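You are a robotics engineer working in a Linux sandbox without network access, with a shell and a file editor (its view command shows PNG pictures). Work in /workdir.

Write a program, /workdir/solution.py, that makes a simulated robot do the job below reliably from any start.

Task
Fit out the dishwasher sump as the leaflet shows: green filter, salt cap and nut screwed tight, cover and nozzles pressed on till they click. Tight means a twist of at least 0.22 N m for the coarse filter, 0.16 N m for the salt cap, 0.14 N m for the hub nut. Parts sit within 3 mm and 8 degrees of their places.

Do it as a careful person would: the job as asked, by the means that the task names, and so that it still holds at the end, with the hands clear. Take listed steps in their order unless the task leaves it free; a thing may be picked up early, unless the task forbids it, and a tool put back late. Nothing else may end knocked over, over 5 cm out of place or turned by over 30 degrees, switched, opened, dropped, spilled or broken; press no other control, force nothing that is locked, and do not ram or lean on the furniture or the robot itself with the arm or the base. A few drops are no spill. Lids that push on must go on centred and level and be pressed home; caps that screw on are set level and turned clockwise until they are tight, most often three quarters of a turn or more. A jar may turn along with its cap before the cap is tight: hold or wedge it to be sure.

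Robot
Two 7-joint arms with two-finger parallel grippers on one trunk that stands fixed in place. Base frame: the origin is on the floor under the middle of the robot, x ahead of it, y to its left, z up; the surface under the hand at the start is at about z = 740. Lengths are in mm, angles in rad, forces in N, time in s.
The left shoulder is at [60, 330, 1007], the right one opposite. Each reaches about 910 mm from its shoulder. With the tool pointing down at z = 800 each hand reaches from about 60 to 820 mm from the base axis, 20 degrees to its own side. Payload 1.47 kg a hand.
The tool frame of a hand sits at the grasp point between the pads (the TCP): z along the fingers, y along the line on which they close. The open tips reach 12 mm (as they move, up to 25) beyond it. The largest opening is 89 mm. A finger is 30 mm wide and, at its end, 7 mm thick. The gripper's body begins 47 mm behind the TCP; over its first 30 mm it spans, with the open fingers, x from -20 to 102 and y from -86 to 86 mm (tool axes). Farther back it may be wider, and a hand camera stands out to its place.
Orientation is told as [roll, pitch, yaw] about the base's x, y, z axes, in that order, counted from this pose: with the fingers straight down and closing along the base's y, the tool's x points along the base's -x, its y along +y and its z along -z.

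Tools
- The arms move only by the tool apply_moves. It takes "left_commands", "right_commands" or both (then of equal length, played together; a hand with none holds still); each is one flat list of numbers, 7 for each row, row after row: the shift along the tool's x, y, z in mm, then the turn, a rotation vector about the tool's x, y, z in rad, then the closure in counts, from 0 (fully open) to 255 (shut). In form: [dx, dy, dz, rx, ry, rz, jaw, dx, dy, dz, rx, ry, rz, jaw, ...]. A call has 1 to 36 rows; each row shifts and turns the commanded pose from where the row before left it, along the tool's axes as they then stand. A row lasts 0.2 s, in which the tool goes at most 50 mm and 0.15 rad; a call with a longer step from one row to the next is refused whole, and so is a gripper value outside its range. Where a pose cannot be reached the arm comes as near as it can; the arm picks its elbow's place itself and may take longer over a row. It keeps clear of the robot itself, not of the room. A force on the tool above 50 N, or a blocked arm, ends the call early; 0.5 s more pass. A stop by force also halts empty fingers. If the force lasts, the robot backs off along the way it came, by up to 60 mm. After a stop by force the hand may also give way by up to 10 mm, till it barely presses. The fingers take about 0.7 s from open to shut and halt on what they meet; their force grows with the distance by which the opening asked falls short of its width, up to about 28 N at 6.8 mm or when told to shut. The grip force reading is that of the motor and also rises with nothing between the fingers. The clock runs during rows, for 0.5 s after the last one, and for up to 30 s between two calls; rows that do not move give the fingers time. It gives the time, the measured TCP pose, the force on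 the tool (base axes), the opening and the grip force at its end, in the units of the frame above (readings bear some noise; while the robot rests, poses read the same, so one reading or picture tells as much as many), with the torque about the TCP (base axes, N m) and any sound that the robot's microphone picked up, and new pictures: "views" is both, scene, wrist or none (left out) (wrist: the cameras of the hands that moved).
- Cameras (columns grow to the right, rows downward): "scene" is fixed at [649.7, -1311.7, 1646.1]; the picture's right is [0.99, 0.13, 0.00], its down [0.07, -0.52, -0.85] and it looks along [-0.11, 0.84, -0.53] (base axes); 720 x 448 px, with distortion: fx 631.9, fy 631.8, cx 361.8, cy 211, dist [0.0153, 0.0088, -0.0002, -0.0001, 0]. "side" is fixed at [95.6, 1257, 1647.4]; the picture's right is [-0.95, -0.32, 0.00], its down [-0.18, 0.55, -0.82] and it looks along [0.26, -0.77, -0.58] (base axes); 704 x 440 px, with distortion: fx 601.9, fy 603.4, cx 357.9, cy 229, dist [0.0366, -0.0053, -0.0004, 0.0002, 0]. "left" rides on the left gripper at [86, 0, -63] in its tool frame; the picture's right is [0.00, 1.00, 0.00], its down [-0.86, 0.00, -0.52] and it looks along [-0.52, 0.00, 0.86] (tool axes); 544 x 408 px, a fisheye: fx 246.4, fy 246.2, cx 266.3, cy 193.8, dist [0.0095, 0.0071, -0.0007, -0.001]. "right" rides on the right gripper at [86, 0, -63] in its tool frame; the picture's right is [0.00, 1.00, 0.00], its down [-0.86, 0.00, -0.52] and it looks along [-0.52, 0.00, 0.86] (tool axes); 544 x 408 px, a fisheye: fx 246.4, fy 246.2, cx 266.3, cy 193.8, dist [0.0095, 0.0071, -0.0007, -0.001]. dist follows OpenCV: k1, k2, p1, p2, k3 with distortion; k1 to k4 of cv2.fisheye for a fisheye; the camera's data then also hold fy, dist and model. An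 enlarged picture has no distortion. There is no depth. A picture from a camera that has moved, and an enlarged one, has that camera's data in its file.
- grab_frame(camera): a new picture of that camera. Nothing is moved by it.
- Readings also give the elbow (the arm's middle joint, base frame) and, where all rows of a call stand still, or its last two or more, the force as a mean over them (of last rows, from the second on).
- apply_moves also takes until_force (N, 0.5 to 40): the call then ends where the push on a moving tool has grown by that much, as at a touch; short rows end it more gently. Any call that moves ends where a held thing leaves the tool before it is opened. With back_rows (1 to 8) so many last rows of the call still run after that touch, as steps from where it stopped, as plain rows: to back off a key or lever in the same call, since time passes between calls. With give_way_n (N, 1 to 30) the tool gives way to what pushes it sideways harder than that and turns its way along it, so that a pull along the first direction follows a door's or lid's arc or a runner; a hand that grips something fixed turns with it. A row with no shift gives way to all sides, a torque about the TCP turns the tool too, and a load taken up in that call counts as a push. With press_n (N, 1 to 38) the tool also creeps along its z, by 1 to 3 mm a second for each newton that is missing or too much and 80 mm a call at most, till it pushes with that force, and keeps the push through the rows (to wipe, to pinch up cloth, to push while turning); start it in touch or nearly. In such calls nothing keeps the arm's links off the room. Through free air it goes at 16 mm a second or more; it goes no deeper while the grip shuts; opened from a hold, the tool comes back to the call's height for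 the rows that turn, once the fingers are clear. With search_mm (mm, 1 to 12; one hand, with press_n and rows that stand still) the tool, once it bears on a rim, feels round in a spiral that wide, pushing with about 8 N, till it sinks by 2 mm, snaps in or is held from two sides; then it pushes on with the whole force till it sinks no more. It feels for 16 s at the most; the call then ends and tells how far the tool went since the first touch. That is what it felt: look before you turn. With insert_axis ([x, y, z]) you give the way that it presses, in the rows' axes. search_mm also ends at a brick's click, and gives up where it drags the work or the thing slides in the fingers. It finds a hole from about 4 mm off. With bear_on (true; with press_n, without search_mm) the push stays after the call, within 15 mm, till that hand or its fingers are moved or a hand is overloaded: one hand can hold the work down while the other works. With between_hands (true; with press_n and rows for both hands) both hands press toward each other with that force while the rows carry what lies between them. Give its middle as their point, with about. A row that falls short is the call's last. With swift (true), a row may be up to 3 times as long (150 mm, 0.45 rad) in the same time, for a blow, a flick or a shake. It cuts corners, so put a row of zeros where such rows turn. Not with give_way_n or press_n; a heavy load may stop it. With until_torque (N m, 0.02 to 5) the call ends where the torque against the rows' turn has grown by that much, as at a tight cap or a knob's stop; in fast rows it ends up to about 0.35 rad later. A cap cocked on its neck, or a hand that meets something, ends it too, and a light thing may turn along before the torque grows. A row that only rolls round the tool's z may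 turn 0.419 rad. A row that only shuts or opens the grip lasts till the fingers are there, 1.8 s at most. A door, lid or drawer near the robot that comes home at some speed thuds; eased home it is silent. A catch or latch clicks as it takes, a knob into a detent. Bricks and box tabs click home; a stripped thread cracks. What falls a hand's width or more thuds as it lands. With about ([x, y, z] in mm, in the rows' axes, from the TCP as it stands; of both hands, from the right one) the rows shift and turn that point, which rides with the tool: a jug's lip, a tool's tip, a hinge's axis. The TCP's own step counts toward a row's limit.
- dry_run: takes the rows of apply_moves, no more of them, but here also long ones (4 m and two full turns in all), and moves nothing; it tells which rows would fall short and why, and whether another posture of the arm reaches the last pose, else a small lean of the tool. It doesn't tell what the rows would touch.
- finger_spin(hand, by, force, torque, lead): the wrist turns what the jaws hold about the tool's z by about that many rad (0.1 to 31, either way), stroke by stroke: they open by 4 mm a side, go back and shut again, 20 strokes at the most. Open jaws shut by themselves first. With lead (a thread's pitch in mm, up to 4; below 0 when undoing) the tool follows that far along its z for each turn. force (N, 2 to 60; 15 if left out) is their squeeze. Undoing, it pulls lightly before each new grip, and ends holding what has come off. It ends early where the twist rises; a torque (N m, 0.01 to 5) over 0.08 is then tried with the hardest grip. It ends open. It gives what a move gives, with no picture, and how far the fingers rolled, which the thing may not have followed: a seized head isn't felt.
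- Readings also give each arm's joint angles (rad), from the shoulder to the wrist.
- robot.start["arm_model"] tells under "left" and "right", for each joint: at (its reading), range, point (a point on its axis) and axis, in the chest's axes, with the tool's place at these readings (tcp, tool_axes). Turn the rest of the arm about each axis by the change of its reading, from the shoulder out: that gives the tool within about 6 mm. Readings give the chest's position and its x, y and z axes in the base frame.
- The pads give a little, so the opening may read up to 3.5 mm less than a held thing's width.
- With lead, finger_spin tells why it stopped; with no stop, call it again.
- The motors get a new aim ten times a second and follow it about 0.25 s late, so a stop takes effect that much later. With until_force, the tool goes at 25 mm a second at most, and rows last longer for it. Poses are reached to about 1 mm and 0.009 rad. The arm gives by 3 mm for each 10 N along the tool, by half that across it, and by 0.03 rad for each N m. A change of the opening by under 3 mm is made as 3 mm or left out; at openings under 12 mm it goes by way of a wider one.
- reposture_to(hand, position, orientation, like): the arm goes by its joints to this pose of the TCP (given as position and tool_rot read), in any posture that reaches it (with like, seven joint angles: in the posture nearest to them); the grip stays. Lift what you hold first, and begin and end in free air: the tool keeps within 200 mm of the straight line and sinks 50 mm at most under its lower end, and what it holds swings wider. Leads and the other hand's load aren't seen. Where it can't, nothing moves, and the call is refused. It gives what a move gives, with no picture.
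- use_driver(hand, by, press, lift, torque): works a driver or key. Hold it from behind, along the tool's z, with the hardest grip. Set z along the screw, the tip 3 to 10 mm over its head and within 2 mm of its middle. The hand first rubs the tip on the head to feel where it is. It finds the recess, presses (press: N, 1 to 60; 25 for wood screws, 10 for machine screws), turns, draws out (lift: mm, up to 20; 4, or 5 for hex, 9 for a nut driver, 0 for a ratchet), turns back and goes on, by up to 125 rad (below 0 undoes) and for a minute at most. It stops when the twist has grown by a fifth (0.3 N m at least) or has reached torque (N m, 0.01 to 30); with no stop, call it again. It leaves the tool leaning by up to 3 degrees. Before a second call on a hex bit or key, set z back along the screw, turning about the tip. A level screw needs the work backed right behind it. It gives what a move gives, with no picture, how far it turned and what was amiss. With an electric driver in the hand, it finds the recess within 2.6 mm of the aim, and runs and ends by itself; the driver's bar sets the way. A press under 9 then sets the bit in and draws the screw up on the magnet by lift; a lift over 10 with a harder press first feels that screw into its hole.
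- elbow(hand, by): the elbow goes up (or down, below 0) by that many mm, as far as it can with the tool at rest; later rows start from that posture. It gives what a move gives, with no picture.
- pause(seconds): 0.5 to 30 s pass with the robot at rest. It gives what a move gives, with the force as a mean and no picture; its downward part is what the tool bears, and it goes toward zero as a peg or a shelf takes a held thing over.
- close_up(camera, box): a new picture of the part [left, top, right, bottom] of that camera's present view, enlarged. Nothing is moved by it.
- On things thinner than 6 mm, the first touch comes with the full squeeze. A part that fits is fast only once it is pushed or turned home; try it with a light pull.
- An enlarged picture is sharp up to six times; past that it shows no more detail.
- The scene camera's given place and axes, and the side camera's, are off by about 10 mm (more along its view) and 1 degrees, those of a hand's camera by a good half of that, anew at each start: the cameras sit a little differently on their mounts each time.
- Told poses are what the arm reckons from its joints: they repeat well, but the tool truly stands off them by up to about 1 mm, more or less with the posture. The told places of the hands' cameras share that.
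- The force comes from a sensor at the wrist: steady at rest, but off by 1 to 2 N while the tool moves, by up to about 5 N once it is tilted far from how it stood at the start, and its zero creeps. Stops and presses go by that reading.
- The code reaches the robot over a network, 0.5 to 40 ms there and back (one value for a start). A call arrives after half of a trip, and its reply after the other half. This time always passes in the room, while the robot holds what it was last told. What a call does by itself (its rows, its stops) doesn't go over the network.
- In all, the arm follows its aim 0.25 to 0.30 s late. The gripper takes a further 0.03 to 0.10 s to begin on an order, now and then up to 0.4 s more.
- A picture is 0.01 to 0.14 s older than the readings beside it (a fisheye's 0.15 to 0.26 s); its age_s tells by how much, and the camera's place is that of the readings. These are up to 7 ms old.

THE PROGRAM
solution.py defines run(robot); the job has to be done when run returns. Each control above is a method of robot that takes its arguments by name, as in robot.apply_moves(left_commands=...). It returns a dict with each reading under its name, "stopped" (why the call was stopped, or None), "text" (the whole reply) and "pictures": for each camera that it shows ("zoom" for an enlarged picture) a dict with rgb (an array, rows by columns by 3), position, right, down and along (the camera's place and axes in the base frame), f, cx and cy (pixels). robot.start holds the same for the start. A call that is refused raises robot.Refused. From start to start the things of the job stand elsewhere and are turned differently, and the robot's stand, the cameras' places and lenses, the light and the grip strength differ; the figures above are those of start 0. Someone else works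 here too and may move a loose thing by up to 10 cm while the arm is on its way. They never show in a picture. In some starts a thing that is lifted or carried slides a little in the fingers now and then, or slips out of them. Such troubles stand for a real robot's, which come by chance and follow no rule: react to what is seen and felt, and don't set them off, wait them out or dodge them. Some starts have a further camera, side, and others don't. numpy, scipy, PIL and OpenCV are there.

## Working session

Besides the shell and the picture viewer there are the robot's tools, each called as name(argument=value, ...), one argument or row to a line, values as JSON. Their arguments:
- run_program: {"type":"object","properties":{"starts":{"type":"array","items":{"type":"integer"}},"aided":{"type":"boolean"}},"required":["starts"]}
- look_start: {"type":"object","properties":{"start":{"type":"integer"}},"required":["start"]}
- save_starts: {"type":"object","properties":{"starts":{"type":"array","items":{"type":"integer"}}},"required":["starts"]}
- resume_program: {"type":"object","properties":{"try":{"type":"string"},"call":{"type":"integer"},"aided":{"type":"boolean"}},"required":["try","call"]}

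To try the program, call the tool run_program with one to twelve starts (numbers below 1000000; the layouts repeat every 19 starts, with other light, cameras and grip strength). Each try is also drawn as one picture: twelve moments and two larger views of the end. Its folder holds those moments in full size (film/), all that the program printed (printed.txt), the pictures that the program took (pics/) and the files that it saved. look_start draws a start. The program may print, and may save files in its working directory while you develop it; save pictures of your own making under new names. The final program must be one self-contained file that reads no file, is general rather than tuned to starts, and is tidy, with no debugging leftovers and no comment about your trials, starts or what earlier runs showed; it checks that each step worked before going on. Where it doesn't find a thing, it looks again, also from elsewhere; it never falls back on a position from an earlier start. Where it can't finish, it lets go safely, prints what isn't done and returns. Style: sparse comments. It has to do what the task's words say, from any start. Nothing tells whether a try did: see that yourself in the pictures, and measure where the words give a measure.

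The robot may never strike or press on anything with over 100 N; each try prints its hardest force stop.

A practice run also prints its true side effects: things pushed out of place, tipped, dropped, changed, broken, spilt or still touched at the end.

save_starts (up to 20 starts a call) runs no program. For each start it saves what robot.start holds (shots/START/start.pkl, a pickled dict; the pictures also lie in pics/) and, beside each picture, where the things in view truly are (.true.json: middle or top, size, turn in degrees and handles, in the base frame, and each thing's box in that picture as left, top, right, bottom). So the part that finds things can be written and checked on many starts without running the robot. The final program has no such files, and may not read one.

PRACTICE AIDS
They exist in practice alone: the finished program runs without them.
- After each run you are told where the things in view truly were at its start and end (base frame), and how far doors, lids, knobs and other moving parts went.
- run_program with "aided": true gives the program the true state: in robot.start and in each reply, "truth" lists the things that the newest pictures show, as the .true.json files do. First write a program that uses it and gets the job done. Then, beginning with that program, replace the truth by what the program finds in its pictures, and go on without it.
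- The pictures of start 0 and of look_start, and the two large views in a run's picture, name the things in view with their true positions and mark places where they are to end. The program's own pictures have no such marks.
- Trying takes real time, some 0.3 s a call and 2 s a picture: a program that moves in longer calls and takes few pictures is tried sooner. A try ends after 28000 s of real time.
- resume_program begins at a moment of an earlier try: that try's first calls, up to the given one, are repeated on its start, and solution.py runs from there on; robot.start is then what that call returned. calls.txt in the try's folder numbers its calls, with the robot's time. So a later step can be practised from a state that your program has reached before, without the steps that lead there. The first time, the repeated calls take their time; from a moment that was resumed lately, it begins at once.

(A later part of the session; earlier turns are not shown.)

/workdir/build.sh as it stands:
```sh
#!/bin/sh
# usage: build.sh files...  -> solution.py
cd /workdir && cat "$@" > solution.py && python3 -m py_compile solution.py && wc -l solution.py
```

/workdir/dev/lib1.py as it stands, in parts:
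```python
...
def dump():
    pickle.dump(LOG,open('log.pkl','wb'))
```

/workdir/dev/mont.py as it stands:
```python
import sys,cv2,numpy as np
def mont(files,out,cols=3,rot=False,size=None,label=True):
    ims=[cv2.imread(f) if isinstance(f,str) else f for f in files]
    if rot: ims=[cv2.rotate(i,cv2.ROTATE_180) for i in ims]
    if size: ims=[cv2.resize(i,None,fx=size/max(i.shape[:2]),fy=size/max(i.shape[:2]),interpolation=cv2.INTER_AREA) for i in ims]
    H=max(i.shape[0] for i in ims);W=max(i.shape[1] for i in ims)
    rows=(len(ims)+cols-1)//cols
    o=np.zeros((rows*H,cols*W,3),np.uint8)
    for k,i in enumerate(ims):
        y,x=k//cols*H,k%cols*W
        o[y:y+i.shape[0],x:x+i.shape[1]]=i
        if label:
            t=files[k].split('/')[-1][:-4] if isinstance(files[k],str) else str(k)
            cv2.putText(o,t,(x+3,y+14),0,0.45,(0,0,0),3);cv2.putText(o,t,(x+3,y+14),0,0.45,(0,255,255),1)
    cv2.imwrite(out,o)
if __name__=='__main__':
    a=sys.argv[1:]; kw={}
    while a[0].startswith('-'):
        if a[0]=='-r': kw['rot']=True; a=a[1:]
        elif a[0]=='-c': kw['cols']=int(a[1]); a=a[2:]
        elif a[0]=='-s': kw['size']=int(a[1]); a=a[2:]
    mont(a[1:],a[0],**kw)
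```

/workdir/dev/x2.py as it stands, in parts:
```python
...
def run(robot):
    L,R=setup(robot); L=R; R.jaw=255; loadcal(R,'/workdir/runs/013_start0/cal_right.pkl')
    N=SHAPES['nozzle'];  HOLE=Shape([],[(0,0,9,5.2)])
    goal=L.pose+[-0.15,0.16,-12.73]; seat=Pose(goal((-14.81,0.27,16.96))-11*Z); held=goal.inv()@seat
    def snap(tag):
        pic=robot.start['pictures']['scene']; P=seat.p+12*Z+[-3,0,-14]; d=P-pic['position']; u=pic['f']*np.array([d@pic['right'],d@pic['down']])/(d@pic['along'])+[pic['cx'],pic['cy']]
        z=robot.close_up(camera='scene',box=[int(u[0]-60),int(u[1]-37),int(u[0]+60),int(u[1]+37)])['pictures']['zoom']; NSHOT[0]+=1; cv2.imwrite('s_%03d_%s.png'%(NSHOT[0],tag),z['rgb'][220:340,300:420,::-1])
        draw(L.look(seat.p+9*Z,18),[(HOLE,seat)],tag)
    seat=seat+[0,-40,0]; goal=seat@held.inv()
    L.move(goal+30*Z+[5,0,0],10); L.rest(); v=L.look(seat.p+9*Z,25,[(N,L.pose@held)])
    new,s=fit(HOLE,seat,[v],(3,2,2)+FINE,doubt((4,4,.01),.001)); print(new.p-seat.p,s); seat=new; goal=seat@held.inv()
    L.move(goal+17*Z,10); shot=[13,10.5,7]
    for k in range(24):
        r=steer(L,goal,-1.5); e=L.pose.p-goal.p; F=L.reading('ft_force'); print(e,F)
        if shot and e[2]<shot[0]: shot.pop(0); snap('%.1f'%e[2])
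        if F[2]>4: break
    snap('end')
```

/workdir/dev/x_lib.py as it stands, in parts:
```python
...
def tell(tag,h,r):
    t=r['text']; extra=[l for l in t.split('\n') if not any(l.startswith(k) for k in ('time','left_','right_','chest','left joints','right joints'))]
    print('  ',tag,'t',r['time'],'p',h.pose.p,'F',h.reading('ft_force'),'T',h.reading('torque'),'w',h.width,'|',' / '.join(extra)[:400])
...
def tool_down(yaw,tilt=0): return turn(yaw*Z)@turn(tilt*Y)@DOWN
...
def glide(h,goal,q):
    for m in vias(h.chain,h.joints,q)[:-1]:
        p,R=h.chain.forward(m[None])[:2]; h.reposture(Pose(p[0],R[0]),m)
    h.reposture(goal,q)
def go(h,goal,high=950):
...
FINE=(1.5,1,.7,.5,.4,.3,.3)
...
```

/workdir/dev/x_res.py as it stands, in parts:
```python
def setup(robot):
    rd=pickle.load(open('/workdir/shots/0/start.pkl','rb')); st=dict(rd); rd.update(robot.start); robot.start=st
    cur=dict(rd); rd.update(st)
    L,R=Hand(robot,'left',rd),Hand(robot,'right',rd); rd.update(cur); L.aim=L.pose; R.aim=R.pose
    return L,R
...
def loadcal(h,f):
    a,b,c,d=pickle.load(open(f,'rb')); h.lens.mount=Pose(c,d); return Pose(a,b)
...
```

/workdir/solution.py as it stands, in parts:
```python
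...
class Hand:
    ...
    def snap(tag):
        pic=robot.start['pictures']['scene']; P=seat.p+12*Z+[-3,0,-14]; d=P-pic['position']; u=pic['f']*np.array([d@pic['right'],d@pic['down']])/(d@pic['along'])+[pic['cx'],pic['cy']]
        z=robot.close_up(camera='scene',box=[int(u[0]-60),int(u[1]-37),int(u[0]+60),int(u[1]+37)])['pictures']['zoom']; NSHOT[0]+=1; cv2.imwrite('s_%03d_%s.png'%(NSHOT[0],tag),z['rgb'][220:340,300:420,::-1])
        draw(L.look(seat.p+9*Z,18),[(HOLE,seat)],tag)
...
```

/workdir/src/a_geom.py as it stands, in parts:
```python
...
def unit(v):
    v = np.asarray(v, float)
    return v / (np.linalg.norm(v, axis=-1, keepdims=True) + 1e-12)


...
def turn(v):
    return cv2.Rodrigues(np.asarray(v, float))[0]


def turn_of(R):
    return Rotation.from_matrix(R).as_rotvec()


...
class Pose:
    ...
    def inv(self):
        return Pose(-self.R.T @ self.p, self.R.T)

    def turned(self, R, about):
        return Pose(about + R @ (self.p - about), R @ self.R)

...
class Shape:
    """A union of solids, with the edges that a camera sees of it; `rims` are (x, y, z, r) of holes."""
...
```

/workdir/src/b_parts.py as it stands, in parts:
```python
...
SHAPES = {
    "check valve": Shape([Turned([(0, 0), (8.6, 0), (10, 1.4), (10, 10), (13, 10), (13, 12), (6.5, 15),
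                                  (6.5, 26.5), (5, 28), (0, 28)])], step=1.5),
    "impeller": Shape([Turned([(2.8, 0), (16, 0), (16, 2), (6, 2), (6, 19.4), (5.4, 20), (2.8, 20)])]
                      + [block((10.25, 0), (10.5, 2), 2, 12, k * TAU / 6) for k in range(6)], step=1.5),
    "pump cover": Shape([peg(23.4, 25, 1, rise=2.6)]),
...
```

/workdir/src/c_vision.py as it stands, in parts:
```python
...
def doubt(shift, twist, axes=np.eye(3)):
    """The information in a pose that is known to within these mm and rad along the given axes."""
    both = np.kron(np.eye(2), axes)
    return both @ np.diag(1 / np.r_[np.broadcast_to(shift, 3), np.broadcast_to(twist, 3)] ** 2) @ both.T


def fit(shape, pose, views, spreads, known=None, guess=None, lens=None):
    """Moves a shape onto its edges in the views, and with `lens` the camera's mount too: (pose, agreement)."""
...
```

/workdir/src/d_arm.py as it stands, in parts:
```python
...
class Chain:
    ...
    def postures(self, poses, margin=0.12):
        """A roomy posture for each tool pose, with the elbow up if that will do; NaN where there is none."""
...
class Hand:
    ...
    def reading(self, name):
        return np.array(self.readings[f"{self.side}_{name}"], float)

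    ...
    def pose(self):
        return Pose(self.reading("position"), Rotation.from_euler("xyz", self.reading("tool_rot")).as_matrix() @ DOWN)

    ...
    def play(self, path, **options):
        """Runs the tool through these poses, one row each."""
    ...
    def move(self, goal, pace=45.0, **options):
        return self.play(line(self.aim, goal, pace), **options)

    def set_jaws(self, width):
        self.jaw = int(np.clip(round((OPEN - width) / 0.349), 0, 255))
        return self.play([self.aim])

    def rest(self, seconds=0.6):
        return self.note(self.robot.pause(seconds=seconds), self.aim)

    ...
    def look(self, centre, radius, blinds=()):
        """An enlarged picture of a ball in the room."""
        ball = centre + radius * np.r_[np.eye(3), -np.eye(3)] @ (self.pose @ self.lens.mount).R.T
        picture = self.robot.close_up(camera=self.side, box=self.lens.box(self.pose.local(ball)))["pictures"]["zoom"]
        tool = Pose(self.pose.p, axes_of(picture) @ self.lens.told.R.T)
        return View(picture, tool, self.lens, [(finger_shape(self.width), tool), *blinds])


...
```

View /tmp/m.png

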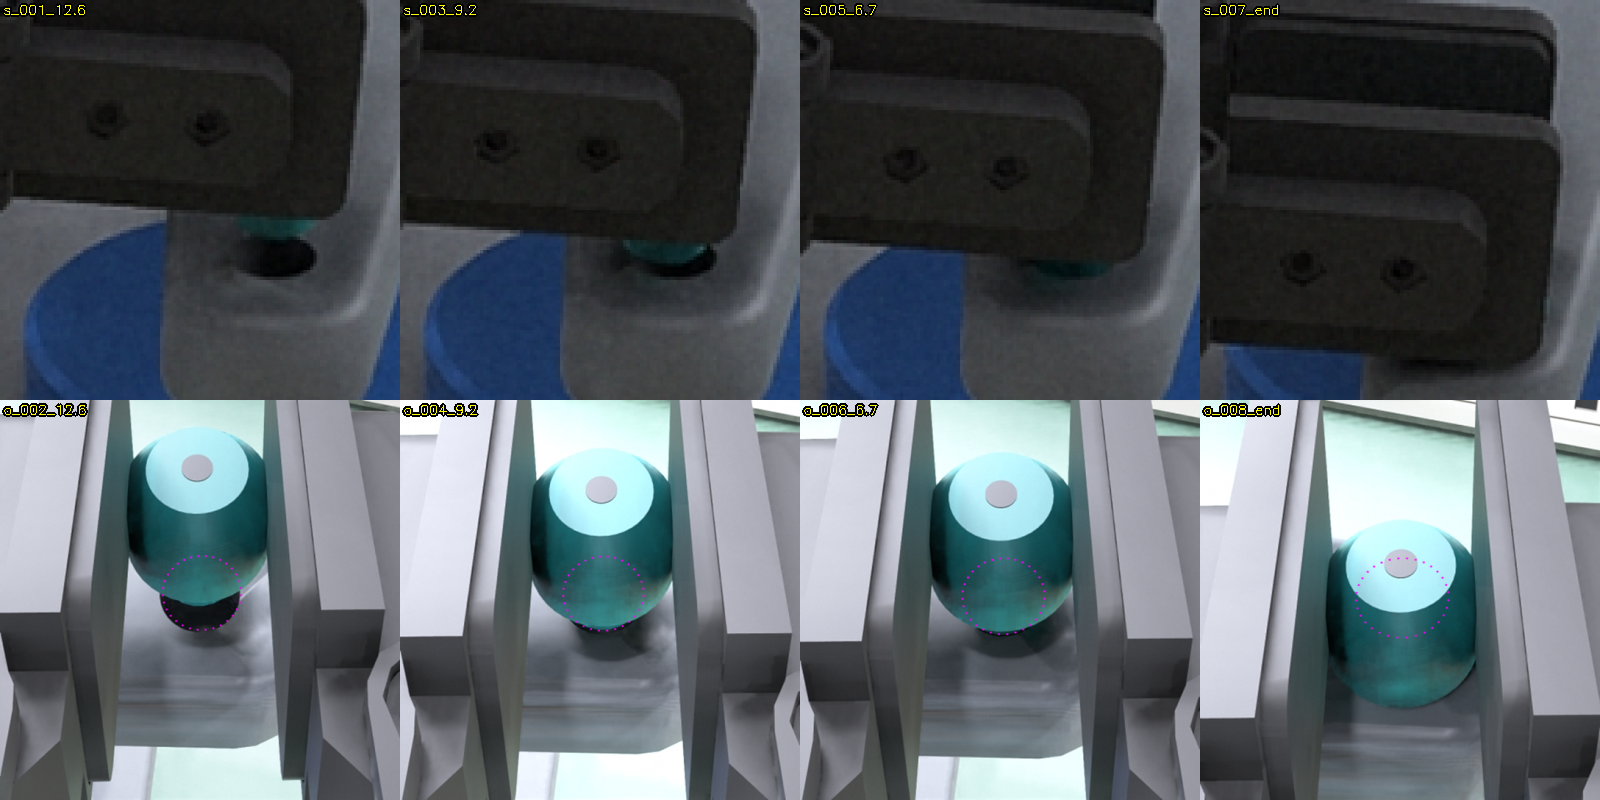

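```bash
cd /workdir
python3 - <<'E'
s=open('dev/x2.py').read()
s=s.replace("L,R=setup(robot); L=R;","H,R=setup(robot); L=R; loadcal(H,'/workdir/runs/009_start0/cal_left.pkl');")
s=s.replace("    seat=seat+[0,-40,0]; goal=seat@held.inv()\n","""    H.set_jaws(60); g=Pose((575.5,185,846+24),tool_down(-np.pi/2)); print(g.R)
    go(H,g+40*Z); H.move(g,10); tell('hold',H,H.set_jaws(0))
""")
s=s.replace("range(24)","range(34)").replace("F[2]>4","F[2]>19 or 'heard' in r['text']").replace("shot=[13,10.5,7]","shot=[10.5,7]").replace("[220:340,300:420,::-1]","[190:310,300:420,::-1]").replace("print(e,F)","print(e,F,L.reading('torque'))")
open('dev/x2.py','w').write(s)
E
./build.sh src/a_geom.py src/b_parts.py src/c_vision.py src/d_arm.py dev/x_lib.py dev/x_res.py dev/x2.py
```

```text
725 solution.py
```

resume_program(
  try="030_start0",
  call=481,
)

```text
start 0: the program ran to its end; ended at 650 s after 35 calls; force stops 0; side effects: sump arm is still touched; sump jet is still touched; picture: runs/034_start0/film.png
truly, at the start (base frame, mm): dishwasher sump middle [515.0, 110.0, 805.0], turned -90.0 degrees; pump impeller middle [676.0, 383.0, 758.0], turned 147.0 degrees; check valve middle [649.0, 221.0, 754.0], turned 51.0 degrees; sieve plate middle [626.0, 493.0, 764.0], turned -82.0 degrees; fine filter middle [508.0, 548.0, 778.0], turned -13.0 degrees; bearing ring middle [524.0, -235.0, 757.0], turned -94.0 degrees; spare spray arm middle [539.0, -348.0, 756.0], turned 16.0 degrees; pump cover middle [529.0, 288.0, 757.0], turned 19.0 degrees; coarse filter middle [499.0, 429.0, 778.0], turned -89.0 degrees; salt cap middle [351.0, 430.0, 756.0], turned 144.0 degrees; hub nut middle [650.0, -142.0, 756.0], turned -112.0 degrees; orange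 nozzle middle [352.0, -96.0, 749.0], turned 29.0 degrees; teal nozzle middle [444.0, -60.0, 749.0], turned 103.0 degrees; teal nozzle middle [526.0, -45.0, 749.0], turned -3.0 degrees; teal nozzle middle [498.0, -159.0, 757.0], turned -150.0 degrees; teal nozzle middle [378.0, -37.0, 749.0], turned 153.0 degrees
truly, at the end (base frame, mm): dishwasher sump middle [516.0, 110.0, 805.0], turned -90.0 degrees; check valve middle [473.0, 19.0, 804.0], turned 50.0 degrees; sieve plate middle [503.0, 165.0, 809.0], turned -90.0 degrees; fine filter middle [503.0, 165.0, 784.0], turned -2.0 degrees; spare spray arm middle [576.0, 110.0, 853.0], turned -90.0 degrees; pump cover middle [473.0, 74.0, 813.0], turned 17.0 degrees; coarse filter middle [503.0, 165.0, 804.0], turned -79.0 degrees; salt cap middle [570.0, 28.0, 809.0], turned -86.0 degrees; hub nut middle [576.0, 110.0, 870.0], turned -102.0 degrees; orange nozzle middle [352.0, -96.0, 749.0], turned 29.0 degrees; teal nozzle middle [444.0, -60.0, 749.0], turned 103.0 degrees; teal nozzle middle [526.0, -45.0, 749.0], turned -3.0 degrees; teal nozzle middle [576.0, 15.0, 858.0], turned 148.0 degrees; teal nozzle middle [378.0, -37.0, 749.0], turned 153.0 degrees; orange nozzle middle [321.0, 30.0, 749.0], turned -35.0 degrees; spare sump leaflet middle [829.0, 54.0, 873.0], turned -99.0 degrees
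[[-0.  1.  0.]
 [ 1.  0.  0.]
 [ 0.  0. -1.]]
   hold t 632.5 p [575.5 184.7 870.1] F [ 0.1  0.2 -0.1] T [-0.04  0.01  0.  ] w 36.7 | 
[ 0.78 -0.59  0.  ] 0.935294523200183
[ 0.38  0.03 15.23] [-0.8 -0.6  0. ] [0.01 0.02 0.05]
[-0.52  0.13 14.13] [-0.8 -0.6  0.1] [0.01 0.04 0.06]
[ 0.68  0.43 12.93] [-0.8 -0.7  0.1] [0.01 0.04 0.06]
[ 0.38 -0.87 11.13] [-0.9 -0.7  0.1] [0.01 0.03 0.05]
[0.08 0.33 9.83] [-0.8 -0.5  0. ] [0.   0.03 0.03]
[0.18 0.03 8.23] [-1.  -0.6  0.4] [0.01 0.03 0.04]
[-0.22  0.23  7.33] [-0.1 -0.2  1.2] [ 0.03 -0.03  0.03]
[-0.12  0.13  6.23] [-0.8 -0.9  2.6] [ 0.   -0.02  0.03]
[ 0.08 -0.07  4.73] [-1.2 -1.2  3.5] [ 0.   -0.02  0.04]
[0.28 0.03 3.73] [-1.4 -1.5  4.3] [-0.01 -0.04  0.03]
[ 0.38 -0.17  2.93] [-1.5 -1.6  5. ] [-0.01 -0.04  0.04]
[ 0.18 -0.27  1.93] [-0.7 -1.3  5.8] [ 0.   -0.08  0.01]
[ 0.18 -0.27  1.43] [-0.7 -1.5  6.7] [ 0.   -0.09  0.05]
[-0.02 -0.07  0.03] [-0.7 -1.4  7.1] [ 0.   -0.11  0.03]
[ 0.28 -0.27 -0.67] [-1.4 -1.9  8.8] [ 0.   -0.11  0.03]
[ 0.38 -0.27 -1.17] [-1.8 -2.1  9.8] [-0.01 -0.11  0.03]
[ 0.48  0.03 -1.77] [-2.3 -2.3 10.7] [-0.02 -0.11  0.  ]
[ 0.18  0.23 -2.37] [-1.9 -3.3 11.6] [-0.04 -0.16 -0.02]
      ** t 650.4 heard: snap
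[ 0.18  0.13 -5.67] [-0.4 -1.6  9.1] [ 0.05 -0.11  0.04]
```

```bash
cd /workdir; cat > dev/x2.py <<'E'
def steer(L,goal,dz,gain=0.5):
    e=(goal.p-L.pose.p)*[1,1,0]; a=L.aim+(gain*e*(np.abs(e)>0.15)+dz*Z)
    r=L.play([a]); L.aim=a; return r
def run(robot):
    L,R=setup(robot); L=R; R.jaw=255; loadcal(R,'/workdir/runs/013_start0/cal_right.pkl')
    N=SHAPES['nozzle'];  HOLE=Shape([],[(0,0,9,5.2)])
    goal=L.pose+[-0.15,0.16,-12.73]; seat=Pose(goal((-14.81,0.27,16.96))-11*Z); held=goal.inv()@seat
    hub=seat.p+[0.3,95,0]; down=(-L.aim.R[2]).tolist()
    def rehole(seat):
        goal=seat@held.inv(); L.move(Pose(goal.p+26*Z+[-65,0,0],goal.R),25); L.rest(); v=L.look(seat.p+9*Z,35,[(N,L.pose@held)])
        best=max((fit(HOLE,Pose(seat.turned(turn(a*Z),hub).p),[v],(2,1.5,1,.5,.4,.3),doubt((4,4,.01),.001)) for a in np.linspace(-.16,.16,9)),key=lambda r:r[1])
        seat=best[0]; goal=seat@held.inv()
        L.move(goal+30*Z+[5,0,0],25); L.rest(); v=L.look(seat.p+9*Z,25,[(N,L.pose@held)])
        new,s=fit(HOLE,seat,[v],(2,)+FINE,doubt((4,4,.01),.001)); return new,s
    for tang,f in [(0,5),(0.8,5),(-0.8,5),(1.6,5),(-1.6,5),(0,3),(0,8),(2.4,5),(-2.4,5)]:
        old=seat; seat,s=rehole(seat); goal=seat@held.inv(); out=unit((seat.p-hub)*[1,1,0]); side=np.cross(Z,out)
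        print('try',tang,f,'moved',seat.p-old.p,round(s,2))
        g=goal+(-4*out+tang*side); L.move(g+17*Z,10)
        for k in range(14):
            r=steer(L,g,-2); e=L.pose.p-goal.p; F=L.reading('ft_force')
            if F[2]>2.5: break
        print('   down',e,F)
        for k in range(3):
            L.aim=L.pose; r=L.play([L.aim+0.4*(j+1)*out for j in range(5)],press_n=f,insert_axis=down); print('   slide',L.pose.p-goal.p,L.reading('ft_force'),L.reading('torque'))
        L.move(L.aim+20*Z,3)
        v=L.look((L.pose@held)(N.centre),N.radius+5); p,a=fit(N,v.tool@held,[v],(2,)+FINE,doubt((.05,.5,2),(.02,.1,.04),v.tool.R)); new=v.tool.inv()@p
        print('   in hand moved',new(N.centre)-held(N.centre),np.degrees(turn_of(new.R@held.R.T)),'agree %.2f'%a)
E
./build.sh src/a_geom.py src/b_parts.py src/c_vision.py src/d_arm.py dev/x_lib.py dev/x_res.py dev/x2.py
```

```text
731 solution.py
```

resume_program(
  try="030_start0",
  call=481,
)

```text
start 0: the program ran to its end; ended at 783 s after 171 calls; force stops 0; side effects: sump jet is still touched; picture: runs/035_start0/film.png
truly, at the start (base frame, mm): dishwasher sump middle [515.0, 110.0, 805.0], turned -90.0 degrees; pump impeller middle [676.0, 383.0, 758.0], turned 147.0 degrees; check valve middle [649.0, 221.0, 754.0], turned 51.0 degrees; sieve plate middle [626.0, 493.0, 764.0], turned -82.0 degrees; fine filter middle [508.0, 548.0, 778.0], turned -13.0 degrees; bearing ring middle [524.0, -235.0, 757.0], turned -94.0 degrees; spare spray arm middle [539.0, -348.0, 756.0], turned 16.0 degrees; pump cover middle [529.0, 288.0, 757.0], turned 19.0 degrees; coarse filter middle [499.0, 429.0, 778.0], turned -89.0 degrees; salt cap middle [351.0, 430.0, 756.0], turned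 144.0 degrees; hub nut middle [650.0, -142.0, 756.0], turned -112.0 degrees; orange nozzle middle [352.0, -96.0, 749.0], turned 29.0 degrees; teal nozzle middle [444.0, -60.0, 749.0], turned 103.0 degrees; teal nozzle middle [526.0, -45.0, 749.0], turned -3.0 degrees; teal nozzle middle [498.0, -159.0, 757.0], turned -150.0 degrees; teal nozzle middle [378.0, -37.0, 749.0], turned 153.0 degrees
truly, at the end (base frame, mm): dishwasher sump middle [516.0, 110.0, 805.0], turned -90.0 degrees; check valve middle [473.0, 19.0, 804.0], turned 50.0 degrees; sieve plate middle [503.0, 165.0, 809.0], turned -90.0 degrees; fine filter middle [503.0, 165.0, 784.0], turned -2.0 degrees; spare spray arm middle [576.0, 110.0, 853.0], turned -89.0 degrees; pump cover middle [473.0, 74.0, 813.0], turned 17.0 degrees; coarse filter middle [503.0, 165.0, 804.0], turned -79.0 degrees; salt cap middle [570.0, 28.0, 809.0], turned -86.0 degrees; hub nut middle [576.0, 110.0, 870.0], turned -102.0 degrees; orange nozzle middle [352.0, -96.0, 749.0], turned 29.0 degrees; teal nozzle middle [444.0, -60.0, 749.0], turned 103.0 degrees; teal nozzle middle [526.0, -45.0, 749.0], turned -3.0 degrees; teal nozzle middle [574.0, 13.0, 885.0], turned 149.0 degrees; teal nozzle middle [378.0, -37.0, 749.0], turned 153.0 degrees; orange nozzle middle [321.0, 30.0, 749.0], turned -35.0 degrees; spare sump leaflet middle [829.0, 54.0, 873.0], turned -99.0 degrees
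6] [ 0.06 -0.03  0.08]
   in hand moved [ 0.02 -0.02 -0.06] [-0.    0.28 -0.19] agree 0.73
try -0.8 5 moved [0.37 0.05 0.  ] 0.95
   down [-0.27  3.95  4.23] [-0.5 -0.8  3.4]
   slide [-0.57  3.25  3.73] [-0.8  0.4  4.7] [ 0.07 -0.05  0.07]
   slide [0.03 2.55 3.73] [-1.1  1.2  4.8] [ 0.08 -0.04  0.04]
   slide [-0.07 -0.25  2.53] [-0.8  0.9  2.9] [ 0.06 -0.04  0.06]
   in hand moved [ 0.02 -0.02 -0.07] [-0.    0.29 -0.23] agree 0.73
try 1.6 5 moved [-0.59 -0.02  0.  ] 0.96
   down [2.22 4.37 4.53] [-0.8 -1.   2.6]
   slide [2.12 4.17 4.03] [-1.   0.9  4.9] [ 0.07 -0.06  0.06]
   slide [2.12 1.67 3.93] [-1.   1.1  5. ] [ 0.09 -0.05  0.06]
   slide [ 1.72 -0.03  2.43] [-0.9  1.4  3.6] [ 0.06 -0.01  0.09]
   in hand moved [ 0.02 -0.02 -0.07] [-0.    0.19 -0.27] agree 0.73
try -1.6 5 moved [1.07 0.2  0.  ] 0.96
   down [-1.25  3.97  4.43] [-1.  -1.2  2.9]
   slide [-1.75  3.77  3.93] [-0.6  0.5  4.8] [ 0.07 -0.07  0.08]
   slide [-1.55  2.07  4.03] [-1.1  0.6  4.8] [ 0.09 -0.08  0.11]
   slide [-1.05  0.17  3.83] [-0.6  1.2  4.8] [ 0.08 -0.05  0.05]
   in hand moved [ 0.02 -0.01 -0.08] [-0.    0.12 -0.23] agree 0.73
try 0 3 moved [0.3  0.17 0.  ] 0.96
   down [0.25 4.11 3.73] [-1.5 -1.8  4.9]
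   slide [0.65 2.91 4.33] [-1.1  0.2  2.7] [ 0.05 -0.01  0.08]
   slide [ 0.95 -0.59  3.23] [-0.9 -0.7  1.9] [ 0.01 -0.01  0.06]
   slide [ 0.45 -0.69  2.43] [-1.1  0.8  2.5] [ 0.05 -0.03  0.08]
   in hand moved [ 0.02 -0.01 -0.04] [-0.01  0.16 -0.32] agree 0.74
try 0 8 moved [ 0.04 -0.41  0.  ] 0.94
   down [0.21 3.72 4.13] [-1.1 -1.4  2.9]
   slide [0.91 3.82 3.63] [-0.9  0.6  6.8] [ 0.07 -0.06  0.06]
   slide [1.11 3.72 3.43] [-1.   1.4  7.8] [ 0.1  -0.07  0.1 ]
   slide [0.71 3.42 3.43] [-0.7  3.8  7.6] [ 0.16 -0.07  0.12]
   in hand moved [ 0.02 -0.01 -0.06] [-0.01  0.15 -0.33] agree 0.73
try 2.4 5 moved [-0.34  0.19  0.  ] 0.95
   down [2.55 4.02 4.33] [-1.  -1.2  2.6]
   slide [2.65 3.62 3.83] [-0.5  0.8  4.6] [ 0.07 -0.05  0.07]
   slide [2.45 2.32 3.93] [-0.9  0.7  4.5] [ 0.08 -0.05  0.1 ]
   slide [2.85 0.12 3.73] [-1.   1.   4.5] [ 0.07 -0.07  0.08]
   in hand moved [ 0.02 -0.   -0.03] [-0.01  0.23 -0.35] agree 0.75
try -2.4 5 moved [0.68 0.07 0.  ] 0.95
   down [-2.13  3.85  3.73] [-1.5 -1.7  5. ]
   slide [-2.23  3.75  3.83] [-0.9 -0.2  5. ] [ 0.04 -0.07  0.09]
   slide [-2.53  2.45  3.53] [-1.   0.9  4.7] [ 0.07 -0.07  0.09]
   slide [-2.03  0.45  3.83] [-1.1  0.9  4.8] [ 0.07 -0.05  0.11]
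   in hand moved [ 0.02  0.02 -0.07] [-0.01  0.08 -0.48] agree 0.71
```

```bash
cd /workdir && head -32 runs/035_start0/printed.txt | cut -c1-150
```

```text
try 0 5 moved [ 0.2  -0.55  0.  ] 0.95
   down [0.06 4.39 4.34] [-0.8 -1.1  2.6]
   slide [0.76 3.89 3.84] [-1.1  0.4  5.2] [ 0.07 -0.05  0.08]
   slide [0.16 2.69 3.84] [-1.   0.5  5. ] [ 0.07 -0.04  0.08]
   slide [ 0.86 -0.11  2.94] [-0.8  0.8  2.3] [ 0.05 -0.07  0.06]
   in hand moved [ 0.01 -0.03 -0.06] [-0.    0.38 -0.17] agree 0.71
try 0.8 5 moved [ 0.15 -0.11  0.  ] 0.95
   down [1.3  3.5  3.83] [-0.5 -1.1  4.2]
   slide [1.   3.8  3.73] [-0.7 -0.3  4.5] [ 0.05 -0.03  0.08]
   slide [1.2  2.5  3.73] [-1.   0.9  5.1] [ 0.09 -0.05  0.1 ]
   slide [ 0.7  -0.1   1.53] [-0.9  1.1  3.6] [ 0.06 -0.03  0.08]
   in hand moved [ 0.02 -0.02 -0.06] [-0.    0.28 -0.19] agree 0.73
try -0.8 5 moved [0.37 0.05 0.  ] 0.95
   down [-0.27  3.95  4.23] [-0.5 -0.8  3.4]
   slide [-0.57  3.25  3.73] [-0.8  0.4  4.7] [ 0.07 -0.05  0.07]
   slide [0.03 2.55 3.73] [-1.1  1.2  4.8] [ 0.08 -0.04  0.04]
   slide [-0.07 -0.25  2.53] [-0.8  0.9  2.9] [ 0.06 -0.04  0.06]
   in hand moved [ 0.02 -0.02 -0.07] [-0.    0.29 -0.23] agree 0.73
try 1.6 5 moved [-0.59 -0.02  0.  ] 0.96
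   down [2.22 4.37 4.53] [-0.8 -1.   2.6]
   slide [2.12 4.17 4.03] [-1.   0.9  4.9] [ 0.07 -0.06  0.06]
   slide [2.12 1.67 3.93] [-1.   1.1  5. ] [ 0.09 -0.05  0.06]
   slide [ 1.72 -0.03  2.43] [-0.9  1.4  3.6] [ 0.06 -0.01  0.09]
   in hand moved [ 0.02 -0.02 -0.07] [-0.    0.19 -0.27] agree 0.73
try -1.6 5 moved [1.07 0.2  0.  ] 0.96
   down [-1.25  3.97  4.43] [-1.  -1.2  2.9]
   slide [-1.75  3.77  3.93] [-0.6  0.5  4.8] [ 0.07 -0.07  0.08]
   slide [-1.55  2.07  4.03] [-1.1  0.6  4.8] [ 0.09 -0.08  0.11]
   slide [-1.05  0.17  3.83] [-0.6  1.2  4.8] [ 0.08 -0.05  0.05]
   in hand moved [ 0.02 -0.01 -0.08] [-0.    0.12 -0.23] agree 0.73
try 0 3 moved [0.3  0.17 0.  ] 0.96
   down [0.25 4.11 3.73] [-1.5 -1.8  4.9]
```

```bash
cd /workdir
cat > /tmp/t2.py <<'E'
import json,glob,pickle,numpy as np
np.set_printoptions(precision=0, suppress=True, linewidth=200)
print(open('/workdir/shots/0/pics/000_scene.true.json').read()[:700])
for s in range(19):
    names={}
    for f in glob.glob(f'/workdir/shots/{s}/pics/*.true.json'):
        d=json.load(open(f))
        for t in (d if isinstance(d,list) else d.get('things',[])): names.setdefault(t['name'],t)
    st=pickle.load(open(f'/workdir/shots/{s}/start.pkl','rb'))
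    print(s,[ (k,names[k].get('middle'),names[k].get('size')) for k in names if 'leaf' in k or 'board' in k],np.array(st['left_position']),np.array(st['right_position']),np.array(st['chest position']),list(st['pictures']))
E
./py /tmp/t2.py | cut -c1-330; ./py dev/mont.py -c 4 -s 480 /tmp/m.png shots/{1,2,3,4,5,6,7,8,9,10,11,12}/pics/000_scene.png
```

```text
{"time_s": 0.0, "things": [{"name": "dishwasher sump", "centre": [515.0, 110.0, 805.0], "size": [246.0, 200.0, 131.0], "yaw": -90.0, "tilt": 0, "foot_top_z": [740.0, 871.0], "box": [344, 190, 424, 260]}, {"name": "pump impeller", "centre": [676.0, 383.0, 758.0], "size": [32.0, 32.0, 20.0], "yaw": 147.0, "tilt": 0, "foot_top_z": 
0 [] [ 372.  276. 1079.] [ 386.  -65. 1054.] [  -0.    0. 1007.] ['scene', 'right', 'left', 'side']
1 [] [ 374.  116. 1093.] [ 345. -185. 1122.] [   0.    0. 1007.] ['scene', 'right', 'left', 'side']
2 [] [ 414.  207. 1082.] [ 418. -198. 1036.] [  -0.   -0. 1007.] ['scene', 'right', 'left', 'side']
3 [] [ 404.  227. 1052.] [ 371. -126. 1122.] [   0.    0. 1007.] ['scene', 'right', 'left', 'side']
4 [] [ 377.  106. 1126.] [ 408. -218. 1062.] [   0.    0. 1007.] ['scene', 'right', 'left', 'side']
5 [] [ 382.   90. 1121.] [ 372. -276. 1078.] [  -0.   -0. 1007.] ['scene', 'right', 'left', 'side']
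6 [] [ 439.  146. 1035.] [ 326. -217. 1127.] [   0.   -0. 1007.] ['scene', 'right', 'left', 'side']
7 [] [ 349.  178. 1113.] [ 430. -172. 1040.] [  -0.    0. 1007.] ['scene', 'right', 'left', 'side']
8 [] [ 355.  165. 1119.] [ 381.  -90. 1080.] [  -0.   -0. 1007.] ['scene', 'right', 'left', 'side']
9 [] [ 393.  245. 1070.] [ 455.  -83. 1049.] [  -0.    0. 1007.] ['scene', 'right', 'left', 'side']
10 [] [ 376.  108. 1101.] [ 351. -175. 1111.] [   0.    0. 1007.] ['scene', 'right', 'left', 'side']
11 [] [ 388.   55. 1065.] [ 377. -268. 1124.] [  -0.    0. 1007.] ['scene', 'right', 'left', 'side']
12 [] [ 432.  165. 1055.] [ 363. -146. 1082.] [   0.    0. 1007.] ['scene', 'right', 'left', 'side']
13 [] [ 418.  198. 1064.] [ 368. -135. 1086.] [   0.    0. 1007.] ['scene', 'right', 'left', 'side']
14 [] [ 444.  258. 1083.] [ 428. -177. 1079.] [  -0.   -0. 1007.] ['scene', 'right', 'left', 'side']
15 [] [ 394.  243. 1052.] [ 381.  -91. 1102.] [  -0.   -0. 1007.] ['scene', 'right', 'left', 'side']
16 [] [ 385.   68. 1111.] [ 422. -436. 1051.] [   0.   -0. 1007.] ['scene', 'right', 'left', 'side']
17 [] [ 380.   97. 1124.] [ 350. -175. 1106.] [   0.   -0. 1007.] ['scene', 'right', 'left', 'side']
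18 [] [ 446.  123. 1057.] [ 419. -195. 1074.] [  -0.    0. 1007.] ['scene', 'right', 'left', 'side']
```

View /tmp/m.png

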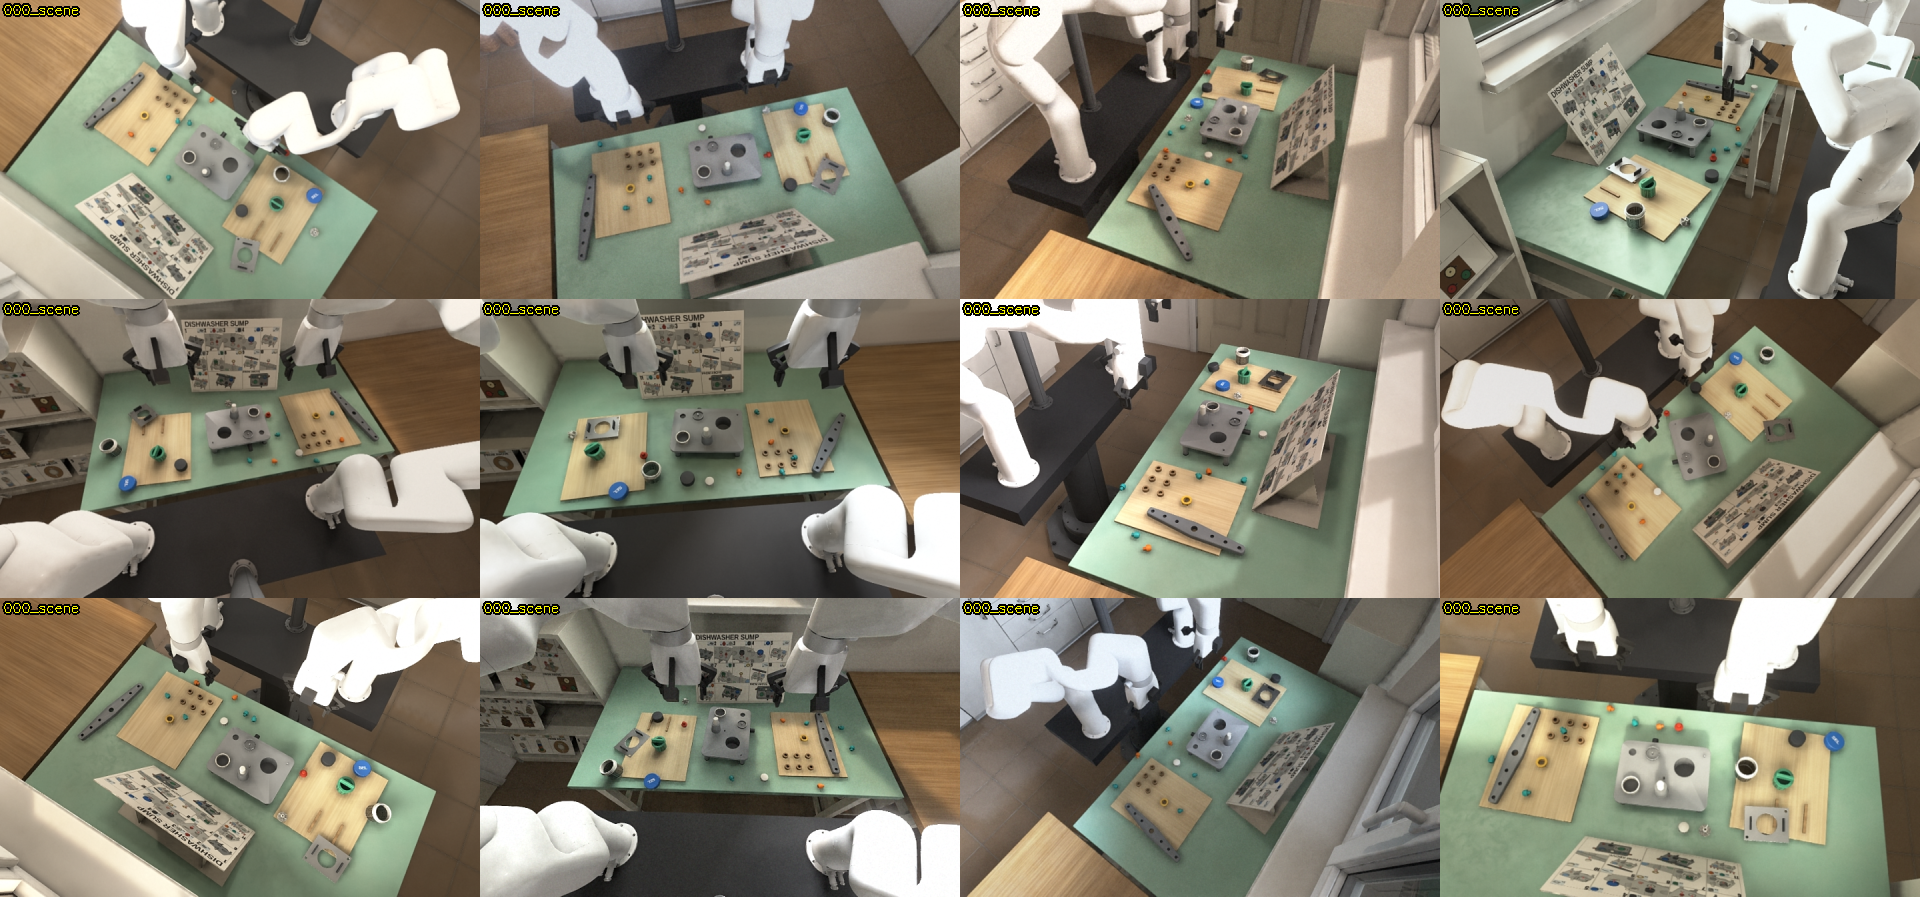

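```bash
cd /workdir && cat > dev/x4.py <<'E'
def run(robot):
    rd=dict(robot.start); H=[Hand(robot,s,rd) for s in ('left','right')]; out=[]
    def station(h,x,y,shoot=True):
        s=1 if h.side=='left' else -1
        G=Pose((x,s*y,1110),tool_down(s*0.2)); glide(h,G,h.chain.postures([G])[0])
        if shoot:
            h.rest()
            for box in ([50,10,280,240],[252,10,482,240]):
                out.append((h.side,h.pose.p,h.width,robot.close_up(camera=h.side,box=box)['pictures']['zoom']))
    for h in H: station(h,310,500)
    for h in H:
        for x,y in ((590,420),(590,110),(320,150)): station(h,x,y)
        station(h,310,500,False)
    pickle.dump((robot.start,out),open('survey.pkl','wb'))
E
./build.sh src/a_geom.py src/b_parts.py src/c_vision.py src/d_arm.py dev/x_lib.py dev/x4.py
```

```text
661 solution.py
```

run_program(
  starts=[20,21],
)

```text
start 20: the program crashed; ended at 16 s after 8 calls; force stops 0; side effects: none; picture: runs/036_start20/film.png
truly, at the start (base frame, mm): dishwasher sump middle [488.0, 20.0, 805.0], turned -91.0 degrees; pump impeller middle [498.0, 473.0, 750.0], turned 22.0 degrees; check valve middle [316.0, 219.0, 754.0], turned -4.0 degrees; sieve plate middle [716.0, 309.0, 754.0], turned 23.0 degrees; fine filter middle [394.0, 247.0, 778.0], turned 5.0 degrees; bearing ring middle [510.0, -305.0, 757.0], turned -90.0 degrees; spare spray arm middle [529.0, -436.0, 756.0], turned 169.0 degrees; pump cover middle [589.0, 206.0, 760.0], turned 10.0 degrees; coarse filter middle [494.0, 294.0, 778.0], turned -87.0 degrees; salt cap middle [388.0, 395.0, 757.0], turned 161.0 degrees; hub nut middle [312.0, -202.0, 748.0], turned -100.0 degrees; orange nozzle middle [312.0, -133.0, 749.0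], turned -83.0 degrees; teal nozzle middle [433.0, -150.0, 749.0], turned 131.0 degrees; teal nozzle middle [650.0, -90.0, 749.0], turned -58.0 degrees; teal nozzle middle [596.0, -200.0, 757.0], turned -145.0 degrees; teal nozzle middle [453.0, -190.0, 757.0], turned -99.0 degrees
truly, at the end (base frame, mm): dishwasher sump middle [488.0, 20.0, 805.0], turned -91.0 degrees; pump impeller middle [498.0, 473.0, 750.0], turned 22.0 degrees; check valve middle [316.0, 219.0, 754.0], turned -4.0 degrees; sieve plate middle [716.0, 309.0, 754.0], turned 23.0 degrees; fine filter middle [394.0, 247.0, 778.0], turned 5.0 degrees; bearing ring middle [510.0, -305.0, 757.0], turned -90.0 degrees; spare spray arm middle [529.0, -436.0, 756.0], turned 169.0 degrees; pump cover middle [589.0, 206.0, 760.0], turned 10.0 degrees; coarse filter middle [494.0, 294.0, 778.0], turned -87.0 degrees; salt cap middle [388.0, 395.0, 757.0], turned 161.0 degrees; hub nut middle [312.0, -202.0, 748.0], turned -100.0 degrees; orange nozzle middle [312.0, -133.0, 749.0], turned -83.0 degrees; teal nozzle middle [433.0, -150.0, 749.0], turned 131.0 degrees; teal nozzle middle [650.0, -90.0, 749.0], turned -58.0 degrees; teal nozzle middle [596.0, -200.0, 757.0], turned -145.0 degrees; teal nozzle middle [453.0, -190.0, 757.0], turned -99.0 degrees
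  r = _umath_linalg.det(a, signature=signature)
Traceback (most recent call last):
  File "solution.py", line 659, in run
    for x,y in ((590,420),(590,110),(320,150)): station(h,x,y)
                                                ~~~~~~~^^^^^^^
  File "solution.py", line 652, in station
    G=Pose((x,s*y,1110),tool_down(s*0.2)); glide(h,G,h.chain.postures([G])[0])
                                           ~~~~~^^^^^^^^^^^^^^^^^^^^^^^^^^^^^^
  File "solution.py", line 583, in glide
    for m in vias(h.chain,h.joints,q)[:-1]:
             ~~~~^^^^^^^^^^^^^^^^^^^^
  File "solution.py", line 579, in vias
    m=chain.solve(L[4][None],R[4][None],((q0+q1)/2)[None])[0]
      ~~~~~~~~~~~^^^^^^^^^^^^^^^^^^^^^^^^^^^^^^^^^^^^^^^^^
  File "solution.py", line 431, in solve
    error = np.c_[(places[live] - p) / 300, Rotation.from_matrix(turns[live] @ R.transpose(0, 2, 1)).as_rotvec()]
                                            ~~~~~~~~~~~~~~~~~~~~^^^^^^^^^^^^^^^^^^^^^^^^^^^^^^^^^^^^
  File "scipy/spatial/transform/_rotation.pyx", line 1159, in scipy.spatial.transform._rotation.Rotation.from_matrix
numpy.linalg.LinAlgError: SVD did not converge

start 21: the program crashed; ended at 16 s after 8 calls; force stops 0; side effects: none; picture: runs/036_start21/film.png
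truly, at the start (base frame, mm): dishwasher sump middle [502.0, 75.0, 805.0], turned -95.0 degrees; pump impeller middle [325.0, 299.0, 754.0], turned 98.0 degrees; check valve middle [519.0, 244.0, 751.0], turned -120.0 degrees; sieve plate middle [656.0, 440.0, 761.0], turned -40.0 degrees; fine filter middle [437.0, 527.0, 778.0], turned 109.0 degrees; bearing ring middle [527.0, -281.0, 757.0], turned -92.0 degrees; spare spray arm middle [585.0, -438.0, 753.0], turned 169.0 degrees; pump cover middle [655.0, 287.0, 760.0], turned -167.0 degrees; coarse filter middle [483.0, 396.0, 778.0], turned -93.0 degrees; salt cap middle [357.0, 437.0, 757.0], turned -37.0 degrees; hub nut middle [346.0, 25.0, 748.0], turned 36.0 degrees; orange nozzle middle [577.0, -104.0, 749.0], turned -76.0 degrees; teal nozzle middle [319.0, -375.0, 749.0], turned 102.0 degrees; teal nozzle middle [505.0, -209.0, 757.0], turned -102.0 degrees; teal nozzle middle [595.0, -304.0, 757.0], turned -7.0 degrees; teal nozzle middle [585.0, -221.0, 757.0], turned -125.0 degrees
truly, at the end (base frame, mm): dishwasher sump middle [502.0, 75.0, 805.0], turned -95.0 degrees; pump impeller middle [325.0, 299.0, 754.0], turned 98.0 degrees; check valve middle [519.0, 244.0, 751.0], turned -120.0 degrees; sieve plate middle [656.0, 440.0, 761.0], turned -40.0 degrees; fine filter middle [437.0, 527.0, 778.0], turned 109.0 degrees; bearing ring middle [527.0, -281.0, 757.0], turned -92.0 degrees; spare spray arm middle [585.0, -438.0, 753.0], turned 169.0 degrees; pump cover middle [655.0, 287.0, 760.0], turned -167.0 degrees; coarse filter middle [483.0, 396.0, 778.0], turned -93.0 degrees; salt cap middle [357.0, 437.0, 757.0], turned -37.0 degrees; hub nut middle [346.0, 25.0, 748.0], turned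 36.0 degrees; orange nozzle middle [577.0, -104.0, 749.0], turned -76.0 degrees; teal nozzle middle [319.0, -375.0, 749.0], turned 102.0 degrees; teal nozzle middle [505.0, -209.0, 757.0], turned -102.0 degrees; teal nozzle middle [595.0, -304.0, 757.0], turned -7.0 degrees; teal nozzle middle [585.0, -221.0, 757.0], turned -125.0 degrees
  r = _umath_linalg.det(a, signature=signature)
Traceback (most recent call last):
  File "solution.py", line 659, in run
    for x,y in ((590,420),(590,110),(320,150)): station(h,x,y)
                                                ~~~~~~~^^^^^^^
  File "solution.py", line 652, in station
    G=Pose((x,s*y,1110),tool_down(s*0.2)); glide(h,G,h.chain.postures([G])[0])
                                           ~~~~~^^^^^^^^^^^^^^^^^^^^^^^^^^^^^^
  File "solution.py", line 583, in glide
    for m in vias(h.chain,h.joints,q)[:-1]:
             ~~~~^^^^^^^^^^^^^^^^^^^^
  File "solution.py", line 579, in vias
    m=chain.solve(L[4][None],R[4][None],((q0+q1)/2)[None])[0]
      ~~~~~~~~~~~^^^^^^^^^^^^^^^^^^^^^^^^^^^^^^^^^^^^^^^^^
  File "solution.py", line 431, in solve
    error = np.c_[(places[live] - p) / 300, Rotation.from_matrix(turns[live] @ R.transpose(0, 2, 1)).as_rotvec()]
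                                            ~~~~~~~~~~~~~~~~~~~~^^^^^^^^^^^^^^^^^^^^^^^^^^^^^^^^^^^^
  File "scipy/spatial/transform/_rotation.pyx", line 1159, in scipy.spatial.transform._rotation.Rotation.from_matrix
numpy.linalg.LinAlgError: SVD did not converge
```

```bash
cd /workdir; ls -d runs/03[6-9]*; ./py dev/mont.py -c 6 -s 330 /tmp/m.png runs/037_start21/pics/*zoom.png; cat runs/037_start21/pics/*zoom.json | head -c 600
```

```text
runs/036_start20
runs/036_start21[ WARN:0@0.011] global loadsave.cpp:275 findDecoder imread_('runs/037_start21/pics/*zoom.png'): can't open/read file: check file path/integrity
Traceback (most recent call last):
  File "/workdir/dev/mont.py", line 22, in <module>
    mont(a[1:],a[0],**kw)
    ~~~~^^^^^^^^^^^^^^^^^
  File "/workdir/dev/mont.py", line 5, in mont
    if size: ims=[cv2.resize(i,None,fx=size/max(i.shape[:2]),fy=size/max(i.shape[:2]),interpolation=cv2.INTER_AREA) for i in ims]
                                                ^^^^^^^
AttributeError: 'NoneType' object has no attribute 'shape'
cat: 'runs/037_start21/pics/*zoom.json': No such file or directory
```

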